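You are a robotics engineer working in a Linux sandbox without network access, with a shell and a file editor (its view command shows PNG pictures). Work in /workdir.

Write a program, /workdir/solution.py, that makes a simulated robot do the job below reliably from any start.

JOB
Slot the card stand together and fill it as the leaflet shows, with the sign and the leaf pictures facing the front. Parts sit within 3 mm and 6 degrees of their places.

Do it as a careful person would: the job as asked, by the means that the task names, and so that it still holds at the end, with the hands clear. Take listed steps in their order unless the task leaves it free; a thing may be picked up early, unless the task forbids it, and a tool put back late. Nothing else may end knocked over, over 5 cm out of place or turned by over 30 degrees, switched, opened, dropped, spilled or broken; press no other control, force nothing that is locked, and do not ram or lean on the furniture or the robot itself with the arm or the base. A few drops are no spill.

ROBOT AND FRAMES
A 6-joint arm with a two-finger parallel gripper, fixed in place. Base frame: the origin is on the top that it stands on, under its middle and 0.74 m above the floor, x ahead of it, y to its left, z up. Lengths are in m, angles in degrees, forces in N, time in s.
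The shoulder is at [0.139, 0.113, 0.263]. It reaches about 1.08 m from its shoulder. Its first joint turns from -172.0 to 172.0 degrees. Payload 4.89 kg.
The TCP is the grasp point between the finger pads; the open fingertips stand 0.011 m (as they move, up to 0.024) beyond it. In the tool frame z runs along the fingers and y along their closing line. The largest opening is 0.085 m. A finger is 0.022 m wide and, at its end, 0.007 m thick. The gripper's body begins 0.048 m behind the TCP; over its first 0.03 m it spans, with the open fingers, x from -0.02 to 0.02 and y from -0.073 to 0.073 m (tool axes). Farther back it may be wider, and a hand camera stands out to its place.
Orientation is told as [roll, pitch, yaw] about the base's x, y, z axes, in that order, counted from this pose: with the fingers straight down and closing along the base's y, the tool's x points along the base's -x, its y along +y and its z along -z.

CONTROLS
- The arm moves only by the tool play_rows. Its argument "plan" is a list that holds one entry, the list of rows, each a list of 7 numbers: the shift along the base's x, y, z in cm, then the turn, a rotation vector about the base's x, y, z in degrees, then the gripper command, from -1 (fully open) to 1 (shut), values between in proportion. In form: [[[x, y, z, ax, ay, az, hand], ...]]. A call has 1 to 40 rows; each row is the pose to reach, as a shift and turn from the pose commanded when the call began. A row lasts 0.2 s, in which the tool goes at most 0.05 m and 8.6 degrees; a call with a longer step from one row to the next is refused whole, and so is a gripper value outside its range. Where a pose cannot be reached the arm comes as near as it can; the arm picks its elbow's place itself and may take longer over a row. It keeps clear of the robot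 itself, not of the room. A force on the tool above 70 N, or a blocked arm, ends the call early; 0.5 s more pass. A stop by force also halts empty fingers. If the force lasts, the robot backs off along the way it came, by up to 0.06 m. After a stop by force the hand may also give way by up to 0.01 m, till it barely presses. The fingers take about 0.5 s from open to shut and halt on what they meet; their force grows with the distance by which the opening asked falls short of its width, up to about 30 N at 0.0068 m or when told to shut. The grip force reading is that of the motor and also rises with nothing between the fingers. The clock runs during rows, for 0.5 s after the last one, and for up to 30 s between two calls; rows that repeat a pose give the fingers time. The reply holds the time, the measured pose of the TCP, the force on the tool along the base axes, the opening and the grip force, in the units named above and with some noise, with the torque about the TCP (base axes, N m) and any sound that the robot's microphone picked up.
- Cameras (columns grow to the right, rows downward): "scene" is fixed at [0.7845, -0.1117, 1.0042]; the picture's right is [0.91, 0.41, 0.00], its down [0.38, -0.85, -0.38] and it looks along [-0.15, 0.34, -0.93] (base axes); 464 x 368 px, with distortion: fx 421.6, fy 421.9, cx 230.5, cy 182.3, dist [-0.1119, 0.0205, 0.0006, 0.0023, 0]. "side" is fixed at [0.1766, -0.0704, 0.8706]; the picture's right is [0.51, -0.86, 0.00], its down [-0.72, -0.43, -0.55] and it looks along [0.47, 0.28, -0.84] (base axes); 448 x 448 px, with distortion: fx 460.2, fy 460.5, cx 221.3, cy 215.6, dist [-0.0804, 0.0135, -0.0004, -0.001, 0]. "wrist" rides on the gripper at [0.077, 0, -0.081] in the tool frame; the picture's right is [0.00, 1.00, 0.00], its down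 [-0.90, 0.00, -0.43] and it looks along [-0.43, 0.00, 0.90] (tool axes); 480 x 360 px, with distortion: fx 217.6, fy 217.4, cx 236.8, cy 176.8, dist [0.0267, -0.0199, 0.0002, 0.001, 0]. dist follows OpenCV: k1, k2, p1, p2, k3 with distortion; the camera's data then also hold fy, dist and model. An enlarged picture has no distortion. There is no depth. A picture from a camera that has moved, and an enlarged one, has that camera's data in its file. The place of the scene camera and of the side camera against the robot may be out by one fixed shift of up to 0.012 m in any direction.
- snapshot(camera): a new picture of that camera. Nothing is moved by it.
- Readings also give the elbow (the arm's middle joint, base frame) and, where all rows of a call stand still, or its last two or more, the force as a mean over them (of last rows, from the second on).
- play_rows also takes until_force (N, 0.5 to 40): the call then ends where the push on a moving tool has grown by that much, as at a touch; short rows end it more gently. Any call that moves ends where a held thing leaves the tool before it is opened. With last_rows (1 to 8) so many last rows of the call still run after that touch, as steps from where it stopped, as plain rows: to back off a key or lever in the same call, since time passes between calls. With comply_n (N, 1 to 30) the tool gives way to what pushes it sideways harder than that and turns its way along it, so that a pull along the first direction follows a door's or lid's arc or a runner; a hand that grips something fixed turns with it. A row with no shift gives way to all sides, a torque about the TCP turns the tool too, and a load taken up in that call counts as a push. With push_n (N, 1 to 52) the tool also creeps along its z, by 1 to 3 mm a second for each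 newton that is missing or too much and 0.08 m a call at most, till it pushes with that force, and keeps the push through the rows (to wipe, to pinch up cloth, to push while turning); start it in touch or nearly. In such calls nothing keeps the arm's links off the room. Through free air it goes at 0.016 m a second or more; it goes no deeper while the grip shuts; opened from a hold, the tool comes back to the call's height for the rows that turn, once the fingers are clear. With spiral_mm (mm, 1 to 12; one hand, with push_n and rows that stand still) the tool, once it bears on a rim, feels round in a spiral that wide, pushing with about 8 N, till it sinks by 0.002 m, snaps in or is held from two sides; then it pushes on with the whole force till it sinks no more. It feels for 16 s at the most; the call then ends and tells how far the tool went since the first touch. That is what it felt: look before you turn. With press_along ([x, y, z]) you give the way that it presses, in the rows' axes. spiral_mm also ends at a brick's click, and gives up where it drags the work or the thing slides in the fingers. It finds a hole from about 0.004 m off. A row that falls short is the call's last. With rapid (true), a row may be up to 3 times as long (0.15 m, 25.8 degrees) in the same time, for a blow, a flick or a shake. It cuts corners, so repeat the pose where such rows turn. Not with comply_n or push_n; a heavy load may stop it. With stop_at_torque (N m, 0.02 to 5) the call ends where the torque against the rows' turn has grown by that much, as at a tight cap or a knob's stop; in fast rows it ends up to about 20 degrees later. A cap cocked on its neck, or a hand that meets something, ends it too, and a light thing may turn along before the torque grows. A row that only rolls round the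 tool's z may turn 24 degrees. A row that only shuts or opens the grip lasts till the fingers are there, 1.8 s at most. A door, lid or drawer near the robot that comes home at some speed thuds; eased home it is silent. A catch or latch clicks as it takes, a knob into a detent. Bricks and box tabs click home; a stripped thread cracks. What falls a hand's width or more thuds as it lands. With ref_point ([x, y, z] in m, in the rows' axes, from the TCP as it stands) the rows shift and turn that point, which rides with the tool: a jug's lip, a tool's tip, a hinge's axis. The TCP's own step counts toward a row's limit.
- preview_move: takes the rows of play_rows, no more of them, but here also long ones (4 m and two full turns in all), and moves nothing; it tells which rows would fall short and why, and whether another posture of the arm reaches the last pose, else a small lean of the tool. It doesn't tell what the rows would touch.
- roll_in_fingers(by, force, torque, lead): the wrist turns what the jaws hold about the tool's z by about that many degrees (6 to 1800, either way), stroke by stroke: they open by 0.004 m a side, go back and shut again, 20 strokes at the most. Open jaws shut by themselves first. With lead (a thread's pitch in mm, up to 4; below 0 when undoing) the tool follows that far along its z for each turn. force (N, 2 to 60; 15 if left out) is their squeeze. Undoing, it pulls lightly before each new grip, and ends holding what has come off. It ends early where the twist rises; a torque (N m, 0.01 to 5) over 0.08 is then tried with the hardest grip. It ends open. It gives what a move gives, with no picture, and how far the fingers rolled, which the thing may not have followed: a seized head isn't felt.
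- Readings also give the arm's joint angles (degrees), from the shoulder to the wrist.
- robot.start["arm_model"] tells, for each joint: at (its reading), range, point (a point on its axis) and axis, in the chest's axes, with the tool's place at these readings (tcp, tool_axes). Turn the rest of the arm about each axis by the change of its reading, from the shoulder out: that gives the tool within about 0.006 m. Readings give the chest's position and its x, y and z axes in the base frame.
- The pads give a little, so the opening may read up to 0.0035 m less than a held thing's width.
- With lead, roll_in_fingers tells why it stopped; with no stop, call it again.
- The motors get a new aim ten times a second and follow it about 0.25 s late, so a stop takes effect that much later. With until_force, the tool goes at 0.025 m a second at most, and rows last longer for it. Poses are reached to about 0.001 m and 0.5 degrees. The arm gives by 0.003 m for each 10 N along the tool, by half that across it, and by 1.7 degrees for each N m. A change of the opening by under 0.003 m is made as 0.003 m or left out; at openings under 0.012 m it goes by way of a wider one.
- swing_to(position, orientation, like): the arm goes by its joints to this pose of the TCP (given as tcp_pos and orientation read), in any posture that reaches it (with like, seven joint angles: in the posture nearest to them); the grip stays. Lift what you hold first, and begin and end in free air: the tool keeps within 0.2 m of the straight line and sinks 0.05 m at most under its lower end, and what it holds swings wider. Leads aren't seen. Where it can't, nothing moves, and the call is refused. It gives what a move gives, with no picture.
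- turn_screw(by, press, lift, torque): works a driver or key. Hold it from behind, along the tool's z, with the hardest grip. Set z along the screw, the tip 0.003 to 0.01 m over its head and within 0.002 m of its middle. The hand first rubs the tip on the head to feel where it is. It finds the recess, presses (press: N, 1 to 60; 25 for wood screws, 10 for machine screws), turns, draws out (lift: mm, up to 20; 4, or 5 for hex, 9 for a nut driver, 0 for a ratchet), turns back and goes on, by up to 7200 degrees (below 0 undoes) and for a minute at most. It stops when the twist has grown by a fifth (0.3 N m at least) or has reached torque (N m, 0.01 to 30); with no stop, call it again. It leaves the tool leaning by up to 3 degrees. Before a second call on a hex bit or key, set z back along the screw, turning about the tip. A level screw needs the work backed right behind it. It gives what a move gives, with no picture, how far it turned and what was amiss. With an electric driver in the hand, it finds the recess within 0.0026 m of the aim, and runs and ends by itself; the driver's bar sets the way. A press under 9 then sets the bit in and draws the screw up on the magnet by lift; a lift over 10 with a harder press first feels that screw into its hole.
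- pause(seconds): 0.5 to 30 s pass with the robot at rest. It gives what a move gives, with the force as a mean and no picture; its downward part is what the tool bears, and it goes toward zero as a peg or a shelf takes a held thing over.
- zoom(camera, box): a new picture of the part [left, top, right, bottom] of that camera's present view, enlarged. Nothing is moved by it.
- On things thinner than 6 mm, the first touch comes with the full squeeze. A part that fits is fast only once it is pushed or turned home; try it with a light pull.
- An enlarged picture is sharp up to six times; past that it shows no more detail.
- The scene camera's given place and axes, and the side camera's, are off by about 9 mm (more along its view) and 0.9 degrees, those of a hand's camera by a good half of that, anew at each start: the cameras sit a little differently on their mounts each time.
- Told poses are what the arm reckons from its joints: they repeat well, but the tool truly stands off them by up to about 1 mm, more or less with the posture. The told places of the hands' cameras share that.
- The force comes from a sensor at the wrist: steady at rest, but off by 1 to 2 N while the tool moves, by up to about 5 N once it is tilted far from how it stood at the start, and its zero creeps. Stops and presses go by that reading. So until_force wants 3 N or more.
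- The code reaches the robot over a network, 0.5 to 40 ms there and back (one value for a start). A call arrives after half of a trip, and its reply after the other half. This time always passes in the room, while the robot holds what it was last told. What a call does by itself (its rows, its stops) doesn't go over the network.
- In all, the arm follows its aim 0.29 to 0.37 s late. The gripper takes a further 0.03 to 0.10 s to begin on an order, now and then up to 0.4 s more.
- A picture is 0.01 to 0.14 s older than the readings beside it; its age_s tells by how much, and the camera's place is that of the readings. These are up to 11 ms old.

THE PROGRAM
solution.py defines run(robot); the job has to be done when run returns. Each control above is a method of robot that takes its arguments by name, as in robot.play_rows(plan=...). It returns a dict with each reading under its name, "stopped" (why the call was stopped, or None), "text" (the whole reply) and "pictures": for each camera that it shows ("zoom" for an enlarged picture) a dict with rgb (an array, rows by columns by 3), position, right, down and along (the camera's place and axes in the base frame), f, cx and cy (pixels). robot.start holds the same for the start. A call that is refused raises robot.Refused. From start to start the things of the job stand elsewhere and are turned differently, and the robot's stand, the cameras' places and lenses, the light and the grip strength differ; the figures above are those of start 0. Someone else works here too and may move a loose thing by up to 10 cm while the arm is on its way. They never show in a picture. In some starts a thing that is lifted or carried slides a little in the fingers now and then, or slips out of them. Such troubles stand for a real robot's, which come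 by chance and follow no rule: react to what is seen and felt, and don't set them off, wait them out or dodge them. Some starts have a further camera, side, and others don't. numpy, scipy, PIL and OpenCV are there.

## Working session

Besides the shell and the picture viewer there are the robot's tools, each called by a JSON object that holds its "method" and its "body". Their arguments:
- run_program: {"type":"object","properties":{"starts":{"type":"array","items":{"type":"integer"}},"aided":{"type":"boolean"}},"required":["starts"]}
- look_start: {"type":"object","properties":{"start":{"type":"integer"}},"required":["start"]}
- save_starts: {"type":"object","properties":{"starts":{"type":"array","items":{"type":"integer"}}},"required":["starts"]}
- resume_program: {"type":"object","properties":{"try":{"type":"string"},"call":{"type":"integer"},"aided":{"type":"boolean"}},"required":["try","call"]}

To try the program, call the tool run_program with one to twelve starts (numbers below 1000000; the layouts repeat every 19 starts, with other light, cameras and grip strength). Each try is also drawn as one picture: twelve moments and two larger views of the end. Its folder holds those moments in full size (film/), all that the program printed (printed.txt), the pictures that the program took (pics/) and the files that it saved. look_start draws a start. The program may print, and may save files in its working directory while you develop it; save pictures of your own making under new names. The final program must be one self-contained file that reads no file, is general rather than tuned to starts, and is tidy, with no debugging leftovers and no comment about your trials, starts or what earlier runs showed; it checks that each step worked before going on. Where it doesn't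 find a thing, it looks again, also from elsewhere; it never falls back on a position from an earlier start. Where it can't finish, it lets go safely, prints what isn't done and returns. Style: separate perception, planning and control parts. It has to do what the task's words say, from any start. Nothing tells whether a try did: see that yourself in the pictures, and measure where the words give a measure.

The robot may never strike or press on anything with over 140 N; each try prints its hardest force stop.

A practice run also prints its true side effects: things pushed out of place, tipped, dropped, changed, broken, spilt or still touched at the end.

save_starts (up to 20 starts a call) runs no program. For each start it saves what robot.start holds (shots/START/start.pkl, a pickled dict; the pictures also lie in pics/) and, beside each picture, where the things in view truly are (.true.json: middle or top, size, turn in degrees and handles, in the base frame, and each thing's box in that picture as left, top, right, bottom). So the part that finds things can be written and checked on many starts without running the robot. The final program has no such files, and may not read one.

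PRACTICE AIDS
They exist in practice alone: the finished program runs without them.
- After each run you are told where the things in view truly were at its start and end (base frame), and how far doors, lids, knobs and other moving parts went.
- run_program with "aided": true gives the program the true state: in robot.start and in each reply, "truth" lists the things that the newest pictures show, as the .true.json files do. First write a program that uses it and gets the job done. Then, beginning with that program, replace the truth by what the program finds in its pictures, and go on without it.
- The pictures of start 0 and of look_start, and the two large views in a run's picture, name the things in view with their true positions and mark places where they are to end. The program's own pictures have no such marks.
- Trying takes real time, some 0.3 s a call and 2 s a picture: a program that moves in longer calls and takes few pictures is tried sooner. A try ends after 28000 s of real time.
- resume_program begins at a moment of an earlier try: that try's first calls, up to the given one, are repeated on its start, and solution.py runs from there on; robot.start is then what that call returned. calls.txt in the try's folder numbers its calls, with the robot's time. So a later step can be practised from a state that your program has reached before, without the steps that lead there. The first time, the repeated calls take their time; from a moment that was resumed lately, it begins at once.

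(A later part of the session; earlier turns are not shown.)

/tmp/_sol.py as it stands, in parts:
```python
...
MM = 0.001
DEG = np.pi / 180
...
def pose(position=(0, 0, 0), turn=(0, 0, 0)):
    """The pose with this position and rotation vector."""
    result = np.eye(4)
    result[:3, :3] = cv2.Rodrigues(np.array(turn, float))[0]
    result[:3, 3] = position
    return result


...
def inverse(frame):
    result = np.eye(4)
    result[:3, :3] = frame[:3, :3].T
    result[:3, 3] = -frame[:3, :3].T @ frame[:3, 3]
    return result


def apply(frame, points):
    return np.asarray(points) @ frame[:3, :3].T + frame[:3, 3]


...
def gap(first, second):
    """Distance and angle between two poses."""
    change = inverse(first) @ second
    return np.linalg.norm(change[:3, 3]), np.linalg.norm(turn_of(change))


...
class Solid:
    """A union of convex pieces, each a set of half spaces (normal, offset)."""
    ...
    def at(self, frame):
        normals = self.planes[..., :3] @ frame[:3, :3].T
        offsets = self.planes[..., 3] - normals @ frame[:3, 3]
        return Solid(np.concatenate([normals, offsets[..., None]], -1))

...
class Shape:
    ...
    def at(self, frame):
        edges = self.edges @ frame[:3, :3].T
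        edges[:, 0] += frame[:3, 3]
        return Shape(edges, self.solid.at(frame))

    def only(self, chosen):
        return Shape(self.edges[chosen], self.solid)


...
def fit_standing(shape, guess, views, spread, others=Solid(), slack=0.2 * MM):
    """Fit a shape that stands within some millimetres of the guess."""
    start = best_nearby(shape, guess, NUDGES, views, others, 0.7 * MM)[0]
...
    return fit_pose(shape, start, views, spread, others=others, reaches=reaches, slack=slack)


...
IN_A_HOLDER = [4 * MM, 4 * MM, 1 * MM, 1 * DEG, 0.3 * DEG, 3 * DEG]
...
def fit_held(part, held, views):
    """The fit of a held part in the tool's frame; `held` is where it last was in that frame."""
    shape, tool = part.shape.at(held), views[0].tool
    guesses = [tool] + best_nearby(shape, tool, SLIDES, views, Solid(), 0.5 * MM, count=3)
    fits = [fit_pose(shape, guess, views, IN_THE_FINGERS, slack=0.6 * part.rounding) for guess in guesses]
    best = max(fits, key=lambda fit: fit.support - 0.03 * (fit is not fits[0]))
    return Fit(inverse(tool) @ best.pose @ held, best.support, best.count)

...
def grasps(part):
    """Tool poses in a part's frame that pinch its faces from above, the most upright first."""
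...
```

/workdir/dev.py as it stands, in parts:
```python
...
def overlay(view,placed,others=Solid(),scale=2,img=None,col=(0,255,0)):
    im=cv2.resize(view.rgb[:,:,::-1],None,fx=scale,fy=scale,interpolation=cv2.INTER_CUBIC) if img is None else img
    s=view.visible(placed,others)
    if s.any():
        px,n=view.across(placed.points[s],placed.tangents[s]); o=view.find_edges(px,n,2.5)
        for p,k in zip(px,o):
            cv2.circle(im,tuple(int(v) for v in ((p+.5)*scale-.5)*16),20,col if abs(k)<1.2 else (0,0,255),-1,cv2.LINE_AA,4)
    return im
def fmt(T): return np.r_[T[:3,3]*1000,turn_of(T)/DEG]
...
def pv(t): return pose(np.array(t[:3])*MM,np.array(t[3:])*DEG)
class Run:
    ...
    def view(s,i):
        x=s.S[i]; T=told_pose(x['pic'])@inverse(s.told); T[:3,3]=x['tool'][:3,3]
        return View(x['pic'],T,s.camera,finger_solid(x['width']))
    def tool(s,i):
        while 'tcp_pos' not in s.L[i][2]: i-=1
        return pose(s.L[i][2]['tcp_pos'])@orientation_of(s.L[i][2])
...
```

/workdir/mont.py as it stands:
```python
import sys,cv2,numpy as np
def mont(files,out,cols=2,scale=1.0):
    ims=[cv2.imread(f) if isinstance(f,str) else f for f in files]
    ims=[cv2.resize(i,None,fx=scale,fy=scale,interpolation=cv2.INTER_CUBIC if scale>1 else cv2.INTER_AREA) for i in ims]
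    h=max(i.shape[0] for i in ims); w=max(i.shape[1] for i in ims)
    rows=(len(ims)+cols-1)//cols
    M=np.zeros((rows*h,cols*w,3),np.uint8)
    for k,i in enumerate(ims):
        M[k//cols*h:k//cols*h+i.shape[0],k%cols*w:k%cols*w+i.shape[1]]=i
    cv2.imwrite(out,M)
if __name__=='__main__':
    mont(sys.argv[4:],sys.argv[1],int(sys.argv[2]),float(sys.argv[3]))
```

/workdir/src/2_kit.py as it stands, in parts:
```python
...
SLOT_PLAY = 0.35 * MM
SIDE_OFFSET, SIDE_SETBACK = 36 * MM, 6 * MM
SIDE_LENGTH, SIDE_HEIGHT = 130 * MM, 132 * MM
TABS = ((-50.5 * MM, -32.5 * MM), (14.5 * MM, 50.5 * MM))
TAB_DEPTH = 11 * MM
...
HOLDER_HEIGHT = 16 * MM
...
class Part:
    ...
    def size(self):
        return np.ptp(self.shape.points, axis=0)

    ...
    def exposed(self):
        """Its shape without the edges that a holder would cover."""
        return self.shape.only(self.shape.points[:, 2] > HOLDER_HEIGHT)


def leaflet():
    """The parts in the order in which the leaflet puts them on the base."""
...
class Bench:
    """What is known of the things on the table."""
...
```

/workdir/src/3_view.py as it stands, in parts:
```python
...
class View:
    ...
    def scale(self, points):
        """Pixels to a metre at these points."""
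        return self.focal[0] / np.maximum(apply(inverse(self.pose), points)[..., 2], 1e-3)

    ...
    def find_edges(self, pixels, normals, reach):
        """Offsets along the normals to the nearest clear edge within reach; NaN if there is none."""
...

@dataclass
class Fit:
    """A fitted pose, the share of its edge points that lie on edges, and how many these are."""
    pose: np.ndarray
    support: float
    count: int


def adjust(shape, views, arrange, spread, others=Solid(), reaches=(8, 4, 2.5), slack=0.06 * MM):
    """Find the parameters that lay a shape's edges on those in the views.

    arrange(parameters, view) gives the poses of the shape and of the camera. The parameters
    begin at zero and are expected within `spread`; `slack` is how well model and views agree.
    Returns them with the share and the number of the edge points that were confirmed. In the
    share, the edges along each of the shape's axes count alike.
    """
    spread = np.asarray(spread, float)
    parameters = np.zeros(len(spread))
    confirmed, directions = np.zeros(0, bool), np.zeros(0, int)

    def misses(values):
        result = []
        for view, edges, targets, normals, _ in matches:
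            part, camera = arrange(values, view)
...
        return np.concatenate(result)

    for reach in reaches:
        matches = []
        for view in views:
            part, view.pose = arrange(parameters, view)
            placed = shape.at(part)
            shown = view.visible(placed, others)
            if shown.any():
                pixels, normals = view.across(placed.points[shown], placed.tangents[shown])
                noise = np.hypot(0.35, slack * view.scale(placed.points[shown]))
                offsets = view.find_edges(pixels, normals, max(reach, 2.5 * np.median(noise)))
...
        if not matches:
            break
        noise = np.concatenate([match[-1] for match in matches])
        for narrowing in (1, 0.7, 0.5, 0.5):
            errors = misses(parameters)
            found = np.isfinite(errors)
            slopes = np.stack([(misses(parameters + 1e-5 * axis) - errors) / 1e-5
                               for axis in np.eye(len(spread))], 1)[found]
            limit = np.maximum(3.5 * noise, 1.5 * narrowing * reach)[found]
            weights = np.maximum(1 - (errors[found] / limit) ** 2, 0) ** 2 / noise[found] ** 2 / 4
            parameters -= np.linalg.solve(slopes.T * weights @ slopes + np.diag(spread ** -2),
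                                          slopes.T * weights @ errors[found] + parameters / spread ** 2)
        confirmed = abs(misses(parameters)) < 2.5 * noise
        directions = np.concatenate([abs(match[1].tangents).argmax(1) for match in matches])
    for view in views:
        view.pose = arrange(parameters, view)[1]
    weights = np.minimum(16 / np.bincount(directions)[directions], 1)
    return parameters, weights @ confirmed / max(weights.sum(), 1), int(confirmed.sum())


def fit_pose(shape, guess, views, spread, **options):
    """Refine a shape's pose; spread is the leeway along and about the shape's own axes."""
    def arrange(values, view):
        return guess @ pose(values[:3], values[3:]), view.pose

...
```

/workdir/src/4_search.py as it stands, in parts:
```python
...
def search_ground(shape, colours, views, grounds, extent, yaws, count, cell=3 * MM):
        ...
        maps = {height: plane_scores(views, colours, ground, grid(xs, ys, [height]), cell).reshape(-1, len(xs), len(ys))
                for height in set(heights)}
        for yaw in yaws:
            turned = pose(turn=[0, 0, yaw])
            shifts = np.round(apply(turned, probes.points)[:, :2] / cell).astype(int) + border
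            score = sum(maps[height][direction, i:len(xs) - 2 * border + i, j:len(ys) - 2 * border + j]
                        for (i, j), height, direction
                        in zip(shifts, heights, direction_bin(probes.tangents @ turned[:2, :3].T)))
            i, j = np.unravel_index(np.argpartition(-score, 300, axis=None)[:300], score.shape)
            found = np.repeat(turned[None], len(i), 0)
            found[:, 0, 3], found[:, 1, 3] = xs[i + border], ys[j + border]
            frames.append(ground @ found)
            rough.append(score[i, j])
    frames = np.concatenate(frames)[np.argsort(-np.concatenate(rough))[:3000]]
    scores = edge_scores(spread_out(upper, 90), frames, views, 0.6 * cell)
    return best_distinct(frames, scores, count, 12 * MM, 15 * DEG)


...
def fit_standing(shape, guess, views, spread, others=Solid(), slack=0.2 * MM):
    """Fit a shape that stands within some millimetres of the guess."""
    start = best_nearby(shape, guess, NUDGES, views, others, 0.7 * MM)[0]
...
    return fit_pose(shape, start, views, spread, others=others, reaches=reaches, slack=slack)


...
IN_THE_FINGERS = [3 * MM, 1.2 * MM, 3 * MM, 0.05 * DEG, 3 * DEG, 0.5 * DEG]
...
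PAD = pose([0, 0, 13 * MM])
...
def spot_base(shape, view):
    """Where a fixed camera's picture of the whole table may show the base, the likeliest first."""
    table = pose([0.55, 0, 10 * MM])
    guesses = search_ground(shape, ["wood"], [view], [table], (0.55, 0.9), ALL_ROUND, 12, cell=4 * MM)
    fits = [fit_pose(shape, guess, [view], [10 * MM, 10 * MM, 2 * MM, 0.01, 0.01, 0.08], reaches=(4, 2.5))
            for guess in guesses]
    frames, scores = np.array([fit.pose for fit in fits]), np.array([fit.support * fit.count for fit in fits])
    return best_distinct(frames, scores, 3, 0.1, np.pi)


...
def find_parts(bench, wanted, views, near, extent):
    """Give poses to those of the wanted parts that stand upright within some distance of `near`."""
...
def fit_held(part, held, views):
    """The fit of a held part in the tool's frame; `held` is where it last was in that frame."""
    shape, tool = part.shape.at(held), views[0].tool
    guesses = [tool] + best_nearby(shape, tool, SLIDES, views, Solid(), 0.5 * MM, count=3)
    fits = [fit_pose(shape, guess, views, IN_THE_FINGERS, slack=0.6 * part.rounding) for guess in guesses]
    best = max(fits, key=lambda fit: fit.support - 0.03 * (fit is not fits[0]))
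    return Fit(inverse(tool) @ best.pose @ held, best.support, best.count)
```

```bash
cd /workdir && sed -i 's/SIDE_OFFSET, SIDE_SETBACK = 36 \* MM, 6 \* MM/SIDE_OFFSET, SIDE_SETBACK = 36 * MM, 7 * MM/; s/TABS = ((-50.5 \* MM, -32.5 \* MM), (14.5 \* MM, 50.5 \* MM))/TABS = ((-51.5 * MM, -33.5 * MM), (13.5 * MM, 49.5 * MM))/' src/2_kit.py && grep -n 'SETBACK =\|^TABS' src/2_kit.py && cat > t15.py <<'EOF'
from dev import *
R=Run('010_start5'); b=Bench(); b.base=R.base; p=b.parts[3]; ims=[]
vs=[R.view(i) for i in (14,16)]
for y in (30,90):
    f=fit_standing(p.exposed,b.base@pv([-295,y,0,0,0,0]),vs,IN_A_HOLDER); print(y,f.support,f.count,fmt(inverse(b.base)@f.pose))
for v in vs:
    im=None
    for y in (-150,-90,-30,30,90): im=overlay(v,p.exposed.at(b.base@pv([-295,y,0,0,0,0])),img=im)
    ims.append(im)
for i,y in ((118,-30),(170,90)):
    v=R.view(i); f=fit_standing(p.exposed,b.base@pv([-294.5,y,0,0,0,0]),[v],IN_A_HOLDER); print(f.support,f.count,fmt(inverse(b.base)@f.pose))
    ims.append(overlay(v,p.exposed.at(f.pose)))
for ii in ((126,127),):
    vs=[R.view(i) for i in ii]; f=fit_held(p,inverse(next(grasps(p))),vs); print(f.support,f.count,fmt(f.pose@next(grasps(p))))
    ims+=[overlay(v,p.shape.at(v.tool@f.pose)) for v in vs]
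mont(ims,'/tmp/m.png',2,.8)
EOF
python t15.py
```

```text
12:SIDE_OFFSET, SIDE_SETBACK = 36 * MM, 7 * MM
14:TABS = ((-51.5 * MM, -33.5 * MM), (13.5 * MM, 49.5 * MM))
30 0.8463203463203457 168 [-294.41   29.58    1.28    0.11   -0.11    0.05]
90 0.8471506882322821 175 [-294.44   89.4     0.44   -0.19    0.02    0.12]
0.7202380952380953 53 [-296.37  -29.88    0.2     0.05   -0.01   -0.03]
0.9166666666666669 57 [-295.66   90.06    0.19    0.05   -0.01   -0.  ]
1.0 36 [-1.04  0.54  0.36  0.   -0.75  0.29]
```

View /tmp/m.png

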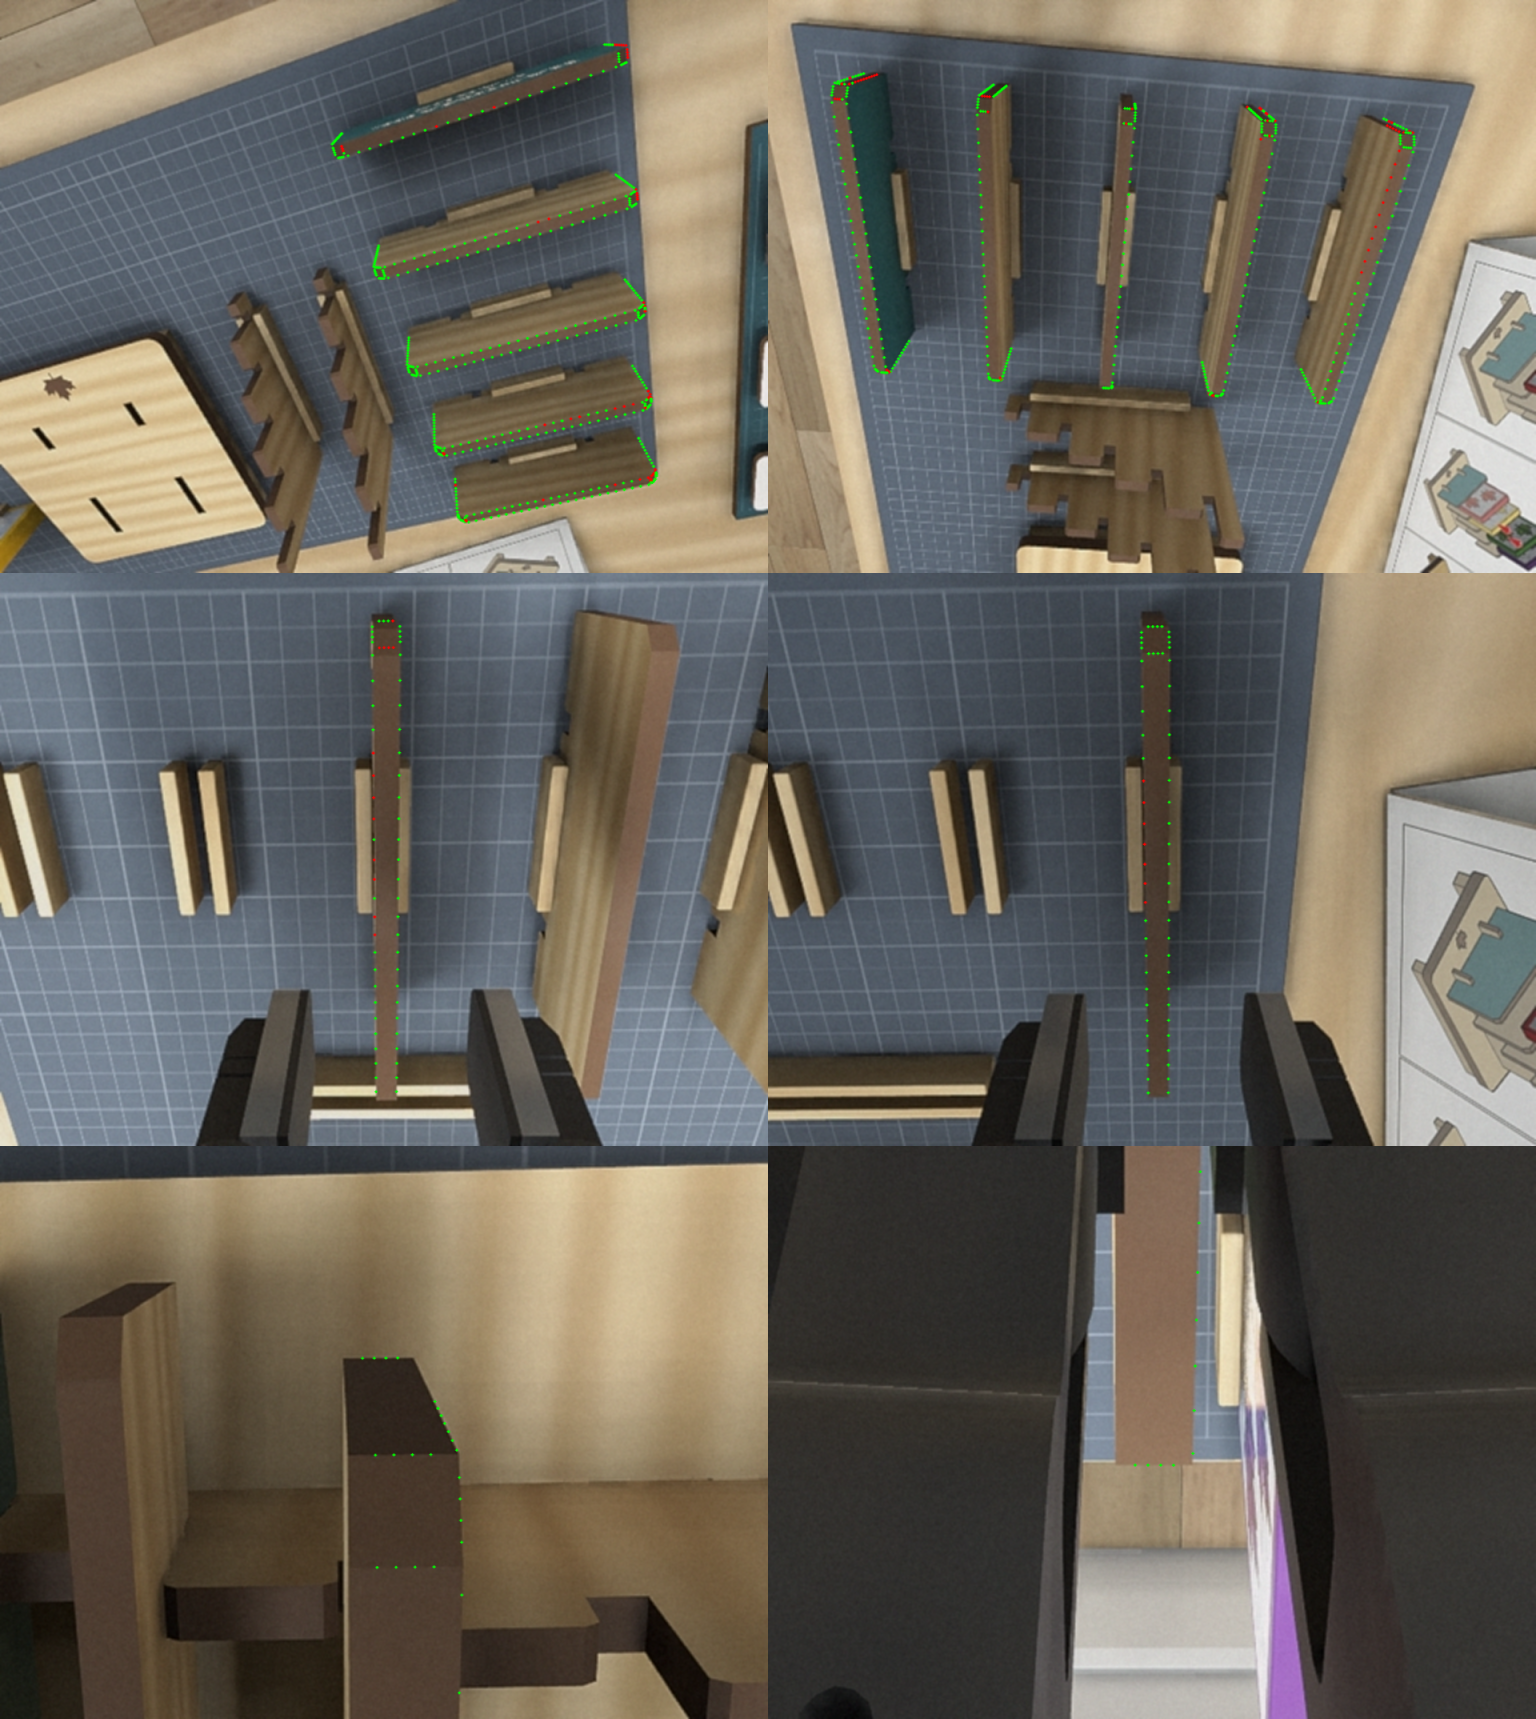

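```bash
cd /workdir && python - <<'EOF'
s=open('src/3_view.py').read()
s=s.replace("others=Solid(), reaches=(8, 4, 2.5), slack=0.06 * MM):","others=Solid(), reaches=(3 * MM, 1.5 * MM), slack=0.1 * MM):")
s=s.replace('''begin at zero and are expected within `spread`; `slack` is how well model and views agree.
''','''begin at zero and are expected within `spread`. Edges are sought within each of the `reaches`
    in turn, and last within the `slack` by which model and views may disagree.
''')
s=s.replace("    for reach in reaches:\n        matches = []","    for reach in (*reaches, 0):\n        matches = []")
s=s.replace('''                noise = np.hypot(0.35, slack * view.scale(placed.points[shown]))
                offsets = view.find_edges(pixels, normals, max(reach, 2.5 * np.median(noise)))
                matches.append((view, shape.only(shown), pixels + offsets[:, None] * normals, normals, noise))
''','''                scale = view.scale(placed.points[shown])
                window = max(2.5, max(reach, 2.5 * slack) * np.median(scale))
                targets = pixels + view.find_edges(pixels, normals, window)[:, None] * normals
                matches.append(Match(view, shape.only(shown), targets, normals,
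                                     np.hypot(0.35, slack * scale), np.full(len(scale), window)))
''')
s=s.replace('''        result = []
        for view, edges, targets, normals, _ in matches:
            part, camera = arrange(values, view)
            result.append(((view.pixels(apply(inverse(camera) @ part, edges.points)) - targets) * normals).sum(1))
        return np.concatenate(result)
''','''        return np.concatenate([match.misses(*arrange(values, match.view)) for match in matches])
''')
s=s.replace('''        noise = np.concatenate([match[-1] for match in matches])
''','''        noise = np.concatenate([match.noise for match in matches])
        windows = np.concatenate([match.windows for match in matches])
''').replace("1.5 * narrowing * reach)[found]","1.5 * narrowing * windows)[found]").replace("abs(match[1].tangents)","abs(match.edges.tangents)")
s=s.replace('''def adjust(''','''@dataclass
class Match:
    """Edge points of a shape, and the pixels of the edges that were found for them in a view."""
    view: View
    edges: Shape
    targets: np.ndarray
    normals: np.ndarray
    noise: np.ndarray
    windows: np.ndarray

    def misses(self, part, camera):
        pixels = self.view.pixels(apply(inverse(camera) @ part, self.edges.points))
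        return ((pixels - self.targets) * self.normals).sum(1)


def adjust(''')
open('src/3_view.py','w').write(s)
s=open('src/4_search.py').read()
s=s.replace("reaches = (7, 4, 2.5) if spread[2] > 5 * MM else (4, 2.5)","reaches = (5 * MM, 2.5 * MM) if spread[2] > 5 * MM else (2.2 * MM,)")
s=s.replace("0.01, 0.01, 0.08], reaches=(4, 2.5))","0.01, 0.01, 0.08], reaches=(10 * MM,))")
s=s.replace('''            i, j = np.unravel_index(np.argpartition(-score, 300, axis=None)[:300], score.shape)
''','''            i, j = np.nonzero(score >= np.maximum(cv2.dilate(score, np.ones((3, 3))), 0.35 * len(heights)))
''')
s=s.replace("Solid(), 0.5 * MM, count=3)","Solid(), 0.5 * MM, count=6)")
s=s.replace("fit_pose(shape, guess, views, IN_THE_FINGERS, slack=0.6 * part.rounding) for guess in guesses]","fit_pose(shape, guess, views, IN_THE_FINGERS, reaches=(1.8 * MM, 0.8 * MM), slack=0.6 * part.rounding)\n            for guess in guesses]")
open('src/4_search.py','w').write(s)
s=open('src/2_kit.py').read()
s=s.replace('''        return self.shape.only(self.shape.points[:, 2] > HOLDER_HEIGHT)''','''        x, _, z = self.shape.points.T
        return self.shape.only((z > HOLDER_HEIGHT) | (abs(x) > 0.44 * self.size[0]))''')
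open('src/2_kit.py','w').write(s)
EOF
grep -h held runs/010*/trace.txt | awk '{gsub(/[][]/," "); if ($5^2>4 || $7^2>4 || $9^2>1.5) print}' | grep -v STOP | grep -v RAISED | head -20
cat > t16.py <<'EOF'
from dev import *
import re,sys,time
rng=np.random.default_rng(0)
for run in sys.argv[1:]:
    R=Run(run); b=Bench(); b.base=R.base; t=time.time()
    for ii,x in(((14,16),-.24),((18,20),.24)):
        find_parts(b,[p for p in b.parts if p.pose is None],[R.view(i) for i in ii],b.base@pose([x,0,0]),.2)
    print(run,round(time.time()-t),[None if p.pose is None else fmt(inverse(b.base)@p.pose)[[0,1]].round().astype(int).tolist() for p in b.parts])
EOF
python t16.py 010_start{5,6,7,1}
cat > t17.py <<'EOF'
from dev import *
import re,sys,time
rng=np.random.default_rng(0)
for run in sys.argv[1:]:
    R=Run(run); P={p.name:p for p in leaflet()}; o=[]
    for name,g,lean,i,n in re.findall(r'== ([a-z 0-9]+?) \[(.*?)\] (\d+)\n(?:.*\n)*?\[(\d+)\]   held \S+ (\d)',R.trace):
        p=P[name]; G=[x for x in grasps(p) if round(np.arccos(-x[2,2].clip(-1,1))/DEG)==int(lean)][0]
        vs=[R.view(k) for k in range(int(i)-int(n)+1,int(i)+1)]
        f0=fit_held(p,inverse(G),vs); bad=[]
        for _ in range(4):
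            S=PAD@pv([rng.uniform(-8,8),0,rng.uniform(-8,8),0,rng.uniform(-8,8),0])@inverse(PAD)
            f=fit_held(p,S@inverse(G),vs); d,a=gap(f.pose,f0.pose)
            if d>.6*MM or a>.6*DEG: bad.append(f'{d*1000:.1f}/{a/DEG:.1f}@{f.support:.2f}')
        o.append(f'{name[:3]} {f0.support:.2f} '+' '.join(bad))
    print(run,'|'.join(o))
EOF
time python t17.py 010_start{5,1,3}
```

```text
 119    held 0.97/38 2   0.09 -0.06 -2.19 -0.    0.14  0.   
 127    held 0.71/30 2   2.15  0.4  -2.55  0.01 -5.02 -0.23 
 179    held 0.73/53 2   1.21  0.43  1.41  0.01  1.27 -0.2  
 223    held 0.91/74 2   2.1  -0.08 -0.87 -0.01 -0.96 -0.07 
010_start5 12 [[-135, -24], [-189, -24], [-295, -150], [-294, -90], [-295, -30], [-294, 29], None, [305, -92], [166, 38], [165, -92], [306, 37]]
010_start6 13 [[-135, -22], [-190, -22], [-295, -148], [-295, -28], [-295, -88], [-295, 32], None, [305, -94], [165, 36], [165, -94], [304, 35]]
010_start7 14 [[-134, -24], [-189, -24], [-295, -149], [-294, -89], [-295, -30], [-295, 31], None, [306, -92], [165, 38], [165, -92], [305, 37]]
010_start1 10 [[-135, -24], [-190, -24], [-295, -150], [-295, -90], [-295, -30], [-295, 30], [-295, 90], [306, -92], [166, 38], [166, -92], [305, 37]]
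010_start5 rig 0.82 1.2/0.6@0.91 1.2/0.6@0.91|lef 0.90 |sig 1.00 |pla 1.00 3.0/5.5@0.84 3.7/0.3@1.00 3.7/0.3@1.00|pla 1.00 6.2/0.5@0.86 1.8/4.5@0.86|pla 1.00 2.9/0.2@0.82|pla 1.00 1.4/0.7@0.81 1.4/0.7@0.82|red 1.00 |yel 0.91 |gre 1.00 28.4/16.6@0.74|pur 1.00 6.6/1.9@0.87 0.6/0.7@0.95
010_start1 rig 0.80 |lef 0.83 |sig 0.96 2.2/0.1@0.98 2.2/0.1@0.97 2.2/0.1@0.98 2.2/0.1@0.98|pla 0.96 |pla 1.00 |pla 1.00 |pla 0.98 |red 1.00 3.4/2.7@0.91 4.2/3.4@0.90 3.3/2.6@0.91 4.5/3.6@0.91|yel 1.00 |gre 0.98 0.8/0.5@0.91 4.0/1.6@0.86 0.9/0.7@0.91
010_start3 rig 0.78 2.2/1.2@0.78 2.2/1.2@0.78 4.0/4.4@0.77|lef 0.81 |sig 1.00 1.0/0.1@1.00|pla 0.98 0.6/0.0@0.98 0.6/0.1@0.98 0.6/0.1@0.98|pla 0.98 7.6/8.9@0.84|pla 0.99 3.7/6.0@0.86|pla 0.95 4.3/8.1@0.86 4.1/7.9@0.89 4.8/8.7@0.88 2.3/0.2@0.83|red 1.00 2.6/2.1@0.91 7.2/5.9@0.92|yel 1.00 |gre 0.98 4.9/0.5@0.95 1.2/3.3@0.96 1.2/3.2@0.98 1.2/3.2@0.98|pur 1.00 0.9/1.0@0.93
real	1m51.917s
user	1m39.894s
sys	0m1.155s
```

```bash
cd /workdir && ls && wc -l src/*.py && cat build.sh && cat src/0_head.py src/1_geometry.py src/2_kit.py
```

```text
__pycache__
build.sh
cal1.py
cal2.py
cal3.py
dev.py
devfit.py
explib.py
he0.npy
mont.py
pics
r1.py
rec.py
runs
shots
solution.py
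src
start0
t1.py
t10.py
t11.py
t12.py
t13.py
t14.py
t15.py
t16.py
t17.py
t2.py
t3.py
t4.py
t5.py
t6.py
t7.py
t8.py
t9.py
   21 src/0_head.py
  173 src/1_geometry.py
  186 src/2_kit.py
  235 src/3_view.py
  255 src/4_search.py
  129 src/5_plan.py
   93 src/6_control.py
  191 src/7_job.py
 1283 total
#!/bin/bash
cd /workdir; cat src/[0-9]*.py "$@" > solution.py; python -m py_compile solution.py && wc -l solution.py
"""Slot the card stand together and fill it as its leaflet shows.

Perception fits polyhedral models of the parts to edges in the pictures, planning picks grasps
and paths that the arm reaches without touching anything, and control plays them with force
guards. Lengths are in metres and angles in radians unless a name says otherwise; a pose is a
4 x 4 matrix.
"""
import itertools
from dataclasses import dataclass
from functools import cached_property

import cv2
import numpy as np
from scipy.ndimage import gaussian_filter1d
from scipy.optimize import least_squares
from scipy.spatial import ConvexHull
from scipy.spatial.transform import Rotation

MM = 0.001
DEG = np.pi / 180


# ======================================================================================
# Geometry
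# ======================================================================================

def pose(position=(0, 0, 0), turn=(0, 0, 0)):
    """The pose with this position and rotation vector."""
    result = np.eye(4)
    result[:3, :3] = cv2.Rodrigues(np.array(turn, float))[0]
    result[:3, 3] = position
    return result


def shifted(frame, shift):
    """A pose moved along the axes that it is given in."""
    return pose(shift) @ frame


def raised(frame, height):
    return shifted(frame, [0, 0, height])


def inverse(frame):
    result = np.eye(4)
    result[:3, :3] = frame[:3, :3].T
    result[:3, 3] = -frame[:3, :3].T @ frame[:3, 3]
    return result


def apply(frame, points):
    return np.asarray(points) @ frame[:3, :3].T + frame[:3, 3]


def turn_of(frame):
    return Rotation.from_matrix(frame[:3, :3]).as_rotvec()


def yaw_of(frame):
    return np.arctan2(frame[1, 0], frame[0, 0])


def gap(first, second):
    """Distance and angle between two poses."""
    change = inverse(first) @ second
    return np.linalg.norm(change[:3, 3]), np.linalg.norm(turn_of(change))


def blend(first, second, share):
    """The pose that share of the way from one pose to another."""
    result = pose(turn=share * turn_of(second @ inverse(first))) @ first
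    result[:3, 3] = first[:3, 3] + share * (second[:3, 3] - first[:3, 3])
    return result


def unit(vectors):
    return vectors / np.maximum(np.linalg.norm(vectors, axis=-1, keepdims=True), 1e-12)


def grid(*axes):
    """All combinations of the values along these axes, one to a row."""
    return np.stack(np.meshgrid(*axes, indexing="ij"), -1).reshape(-1, len(axes))


def steps(reach, step):
    """Evenly spaced values from -reach to reach, zero among them."""
    count = int(round(reach / step))
    return step * np.arange(-count, count + 1)


class Solid:
    """A union of convex pieces, each a set of half spaces (normal, offset)."""
    PLANES = 12

    def __init__(self, planes=None):
        self.planes = np.zeros((0, self.PLANES, 4)) if planes is None else planes

    @classmethod
    def hull(cls, points):
        planes = np.unique(ConvexHull(points).equations.round(7), axis=0)
        return cls(np.resize(planes, (cls.PLANES, 4))[None])

    @classmethod
    def box(cls, low, high):
        return cls.hull(grid(*zip(low, high)))

    @classmethod
    def union(cls, solids):
        return cls(np.concatenate([cls().planes] + [solid.planes for solid in solids]))

    def at(self, frame):
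        normals = self.planes[..., :3] @ frame[:3, :3].T
        offsets = self.planes[..., 3] - normals @ frame[:3, 3]
        return Solid(np.concatenate([normals, offsets[..., None]], -1))

    def heights(self, points):
        """How far each point lies outside each plane of each piece."""
        return np.tensordot(points, self.planes[..., :3], (-1, -1)) + self.planes[..., 3]

    def clearance(self, points):
        """A lower bound on each point's distance from the solid; negative inside it."""
        return self.heights(points).max(-1).min(-1, initial=np.inf)

    def hides(self, points, eye):
        """Which points have the solid between them and the eye."""
        start, end = self.heights(points), self.heights(eye)
        crossing = start / np.where(abs(start - end) < 1e-12, 1e-12, start - end)
        enters = np.where(start > 0, np.where(end > 0, 2, crossing), 0).max(-1)
        leaves = np.where((start <= 0) & (end > 0), crossing, 1).min(-1)
        return (enters < leaves).any(-1)


class Shape:
    """Points on a part's edges, and the solid that the part fills.

    For each point, `edges` holds its place, the edge's direction, the normals of the two faces
    that meet there, and the vectors that span these two faces.
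    """

    def __init__(self, edges, solid):
        self.edges, self.solid = edges, solid
        self.points, self.tangents = edges[:, 0], edges[:, 1]
        self.normals, self.spans = edges[:, 2:4], edges[:, 4:6]

    @classmethod
    def union(cls, shapes):
        return cls(np.concatenate([shape.edges for shape in shapes]),
                   Solid.union(shape.solid for shape in shapes))

    def at(self, frame):
        edges = self.edges @ frame[:3, :3].T
        edges[:, 0] += frame[:3, 3]
        return Shape(edges, self.solid.at(frame))

    def only(self, chosen):
        return Shape(self.edges[chosen], self.solid)


def edge_points(start, end, normals, spans):
    """Rows of Shape.edges along one straight edge."""
    length = np.linalg.norm(end - start)
    count = int(np.clip(length / (3.5 * MM), 4, 24)) if length > 4 * MM else 0
    rim = 1.5 * MM / length
    return [[start + share * (end - start), unit(end - start), *normals, *spans]
            for share in np.linspace(rim, 1 - rim, count)]


def plate(outline, thickness):
    """A plate in the x-z plane with this anticlockwise outline, which has no overhangs in z."""
    corners = np.array([[x, 0, z] for x, z in outline], float)
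    across = np.array([0, thickness, 0])
    runs = np.roll(corners, -1, 0) - corners
    outward = unit(np.cross([0, 1, 0], runs))
    edges = []
    for i, corner in enumerate(corners):
        for face in (-1, 1):
            start = corner + face * across / 2
            edges += edge_points(start, start + runs[i], [outward[i], face * unit(across)],
                                 [-face * across, -10 * MM * outward[i]])
        if np.cross(runs[i - 1], runs[i])[1] < 0:
            edges += edge_points(corner - across / 2, corner + across / 2,
                                 [outward[i - 1], outward[i]], [-runs[i - 1], runs[i]])
    cuts = np.unique(corners[abs(runs[:, 0]) < 1e-9, 0].round(7))
    pieces = []
    for left, right in zip(cuts, cuts[1:]):
        column = []
        for corner, run in zip(corners, runs):
            low, high = sorted([corner[0], corner[0] + run[0]])
            if min(high, right) - max(low, left) > 1e-6:
                column += [corner + run * (x - corner[0]) / run[0]
                           for x in (max(low, left), min(high, right))]
        pieces.append(Solid.hull(np.vstack([column - across / 2, column + across / 2])))
    return Shape(np.array(edges), Solid.union(pieces))


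# ======================================================================================
# The kit and its leaflet
# ======================================================================================
# A part's own frame lies at the middle of its foot with z up. Sides, rails and boxes run along
# their x; a side rises toward +x, and the front of the base, a rail or a box is at -y.

PLY = 6 * MM
BASE_WIDTH, BASE_DEPTH, BASE_HEIGHT = 160 * MM, 163 * MM, 30 * MM
SLOT_WIDTH = 6.5 * MM
SLOT_PLAY = 0.35 * MM
SIDE_OFFSET, SIDE_SETBACK = 36 * MM, 7 * MM
SIDE_LENGTH, SIDE_HEIGHT = 130 * MM, 132 * MM
TABS = ((-51.5 * MM, -33.5 * MM), (13.5 * MM, 49.5 * MM))
TAB_DEPTH = 11 * MM
FIRST_NOTCH, STEP_RUN, STEP_RISE = -53 * MM, 26 * MM, 20 * MM
NOTCH_FLOOR, NOTCH_DEPTH, NOTCH_WIDTH = 20 * MM, 12 * MM, 6.7 * MM
LEAD_IN = 1.5 * MM
RAIL_LENGTH, RAIL_HEIGHT, RAIL_CORNER, RAIL_NOTCH = 136 * MM, 60 * MM, 5 * MM, 8 * MM
BOX_LENGTH, BOX_THICKNESS, BOX_HEIGHT = 108 * MM, 15 * MM, 78 * MM
HOLDER_HEIGHT = 16 * MM


def base_shape():
    up = np.array([0, 0, 1.0])
    half = np.array([BASE_WIDTH / 2, BASE_DEPTH / 2])
    rims = [(-half, half, 9 * MM, 1)]
    for x, (front, back) in itertools.product((-SIDE_OFFSET, SIDE_OFFSET), TABS):
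        rims.append(([x - SLOT_WIDTH / 2, SIDE_SETBACK + front - SLOT_PLAY],
                     [x + SLOT_WIDTH / 2, SIDE_SETBACK + back + SLOT_PLAY], 0, -1))
    edges = []
    for low, high, rounding, outside in rims:
        corners = np.array([[low[0], low[1], BASE_HEIGHT], [high[0], low[1], BASE_HEIGHT],
                            [high[0], high[1], BASE_HEIGHT], [low[0], high[1], BASE_HEIGHT]])
        for start, end in zip(corners, np.roll(corners, -1, 0)):
            along = unit(end - start)
            wall = outside * np.cross(along, up)
            edges += edge_points(start + rounding * along, end - rounding * along,
                                 [up, wall], [-20 * MM * wall, -20 * MM * up])
    return Shape(np.array(edges), Solid.box([*-half, 0], [*half, BASE_HEIGHT]))


def side_shape():
    end = SIDE_LENGTH / 2
    outline = [(-end, TAB_DEPTH)]
    for front, back in TABS:
        outline += [(front, TAB_DEPTH), (front, 0), (back, 0), (back, TAB_DEPTH)]
    outline += [(end, TAB_DEPTH), (end, SIDE_HEIGHT)]
    for level in range(4, -1, -1):
        front = FIRST_NOTCH + level * STEP_RUN - NOTCH_WIDTH / 2
        back = front + NOTCH_WIDTH
        floor = NOTCH_FLOOR + level * STEP_RISE
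        low, high = floor + NOTCH_DEPTH, floor + NOTCH_DEPTH + STEP_RISE
        outline += [(back + LEAD_IN, high), (back, high - LEAD_IN), (back, floor),
                    (front, floor), (front, low - LEAD_IN), (front - LEAD_IN, low)]
    return plate(outline + [(-end, NOTCH_FLOOR + NOTCH_DEPTH)], PLY)


def rail_shape():
    end = RAIL_LENGTH / 2
    outline = [(-end, 0)]
    for middle in (-SIDE_OFFSET, SIDE_OFFSET):
        left, right = middle - NOTCH_WIDTH / 2, middle + NOTCH_WIDTH / 2
        outline += [(left, 0), (left, RAIL_NOTCH), (right, RAIL_NOTCH), (right, 0)]
    outline += [(end, 0), (end, RAIL_HEIGHT - RAIL_CORNER), (end - RAIL_CORNER, RAIL_HEIGHT),
                (RAIL_CORNER - end, RAIL_HEIGHT), (-end, RAIL_HEIGHT - RAIL_CORNER)]
    return plate(outline, PLY)


def box_shape():
    end = BOX_LENGTH / 2
    return plate([(-end, 0), (end, 0), (end, BOX_HEIGHT), (-end, BOX_HEIGHT)], BOX_THICKNESS)


@dataclass(eq=False)
class Part:
    """A part of the kit, with what is known of its whereabouts."""
    name: str
    shape: Shape
    colour: str
    seat: np.ndarray  # its place on the finished stand, in the base's frame
    entry: float  # how far above that place it may first meet the stand
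    pinch: tuple  # x and z of the point on its faces that the fingertips go down to
    rounding: float = 0.15 * MM  # how far its edges may seem to lie from its shape's
    pose: np.ndarray = None

    @property
    def size(self):
        return np.ptp(self.shape.points, axis=0)

    @property
    def printed(self):
        return self.colour != "wood"

    @property
    def slotted(self):
        return self.size[1] < SLOT_WIDTH

    @property
    def symmetric(self):
        return self.pinch[0] == 0

    @property
    def exposed(self):
        """Its shape without the edges that a holder would cover."""
        x, _, z = self.shape.points.T
        return self.shape.only((z > HOLDER_HEIGHT) | (abs(x) > 0.44 * self.size[0]))


def leaflet():
    """The parts in the order in which the leaflet puts them on the base."""
    side, rail, box = side_shape(), rail_shape(), box_shape()
    foot = BASE_HEIGHT - TAB_DEPTH

    def notch(level):
        return np.array([0, SIDE_SETBACK + FIRST_NOTCH + level * STEP_RUN, foot + NOTCH_FLOOR + level * STEP_RISE])

    parts = [Part(f"{name} stepped side", side, "wood", pose([x, SIDE_SETBACK, foot], [0, 0, 90 * DEG]),
                  TAB_DEPTH, (10 * MM, 58 * MM))
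             for name, x in (("right", SIDE_OFFSET), ("left", -SIDE_OFFSET))]
    parts += [Part(f"plain rail {level}" if level else "sign rail", rail, "wood" if level else "teal",
                   pose(notch(level) - [0, 0, RAIL_NOTCH]), NOTCH_DEPTH + STEP_RISE, (0, RAIL_HEIGHT - 20 * MM))
              for level in range(5)]
    parts += [Part(f"{colour} card box", box, colour,
                   pose(notch(level) + [0, STEP_RUN / 2, NOTCH_DEPTH + STEP_RISE]),
                   RAIL_HEIGHT - RAIL_NOTCH - NOTCH_DEPTH, (0, BOX_HEIGHT - 18 * MM), 0.4 * MM)
              for level, colour in enumerate(("red", "yellow", "green", "purple"))]
    return parts


class Bench:
    """What is known of the things on the table."""

    def __init__(self):
        self.base_shape = base_shape()
        self.base = None
        self.parts = leaflet()
        self.placed = []

    def pose_of(self, part):
        return self.base @ part.seat if part in self.placed else part.pose

    def frame(self):
        """The base with the slotted parts on it so far, in the base's frame."""
        return Shape.union([self.base_shape] + [part.shape.at(part.seat) for part in self.placed if part.slotted])

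    def solid(self, without=()):
        return Solid.union([self.base_shape.solid.at(self.base)]
                           + [part.shape.solid.at(self.pose_of(part)) for part in self.parts
                              if part not in without and self.pose_of(part) is not None])

    def top(self):
        """The height of the tallest thing that the kit puts in the hand's way."""
        return self.base[2, 3] + max([SIDE_HEIGHT] + [part.seat[2, 3] + part.size[2] for part in self.placed])


# ======================================================================================
# The hand
# ======================================================================================

FULL_OPENING, FINGER_WIDTH = 85 * MM, 22 * MM
FINGERS_DOWN = np.diag([-1.0, 1, -1, 1])
CAMERA_PLACE, CAMERA_SLANT = np.array([77, 0, -81]) * MM, 25.5 * DEG


def fingertip(opening):
    """How far the fingertips stand beyond the TCP."""
    return 24 * MM - 13 * MM * (opening / FULL_OPENING) ** 2.6


def finger_hulls(opening):
    """Corner points of the fingers' convex pieces in the tool frame."""
    def band(half_width, inner, outer, *heights):
        return MM * grid([-half_width, half_width], [inner, outer], heights)

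    pad, tip = opening / 2 / MM, fingertip(opening) / MM
    pieces = [band(11.5, pad, pad + 8, tip - 38, tip),
              band(8, pad + 7, pad + 15, tip - 42, tip - 9),
              np.vstack([band(14, pad + 7, pad + 28, tip - 39), band(14, 52, 66 + pad / 5, -55)]),
              np.vstack([band(20, pad + 3, pad + 21, tip - 42), band(20, 5, 22, -70)])]
    return [piece * [1, side, 1] for piece in pieces for side in (-1, 1)]


def finger_solid(opening):
    return Solid.union(Solid.hull(piece) for piece in finger_hulls(opening))
```

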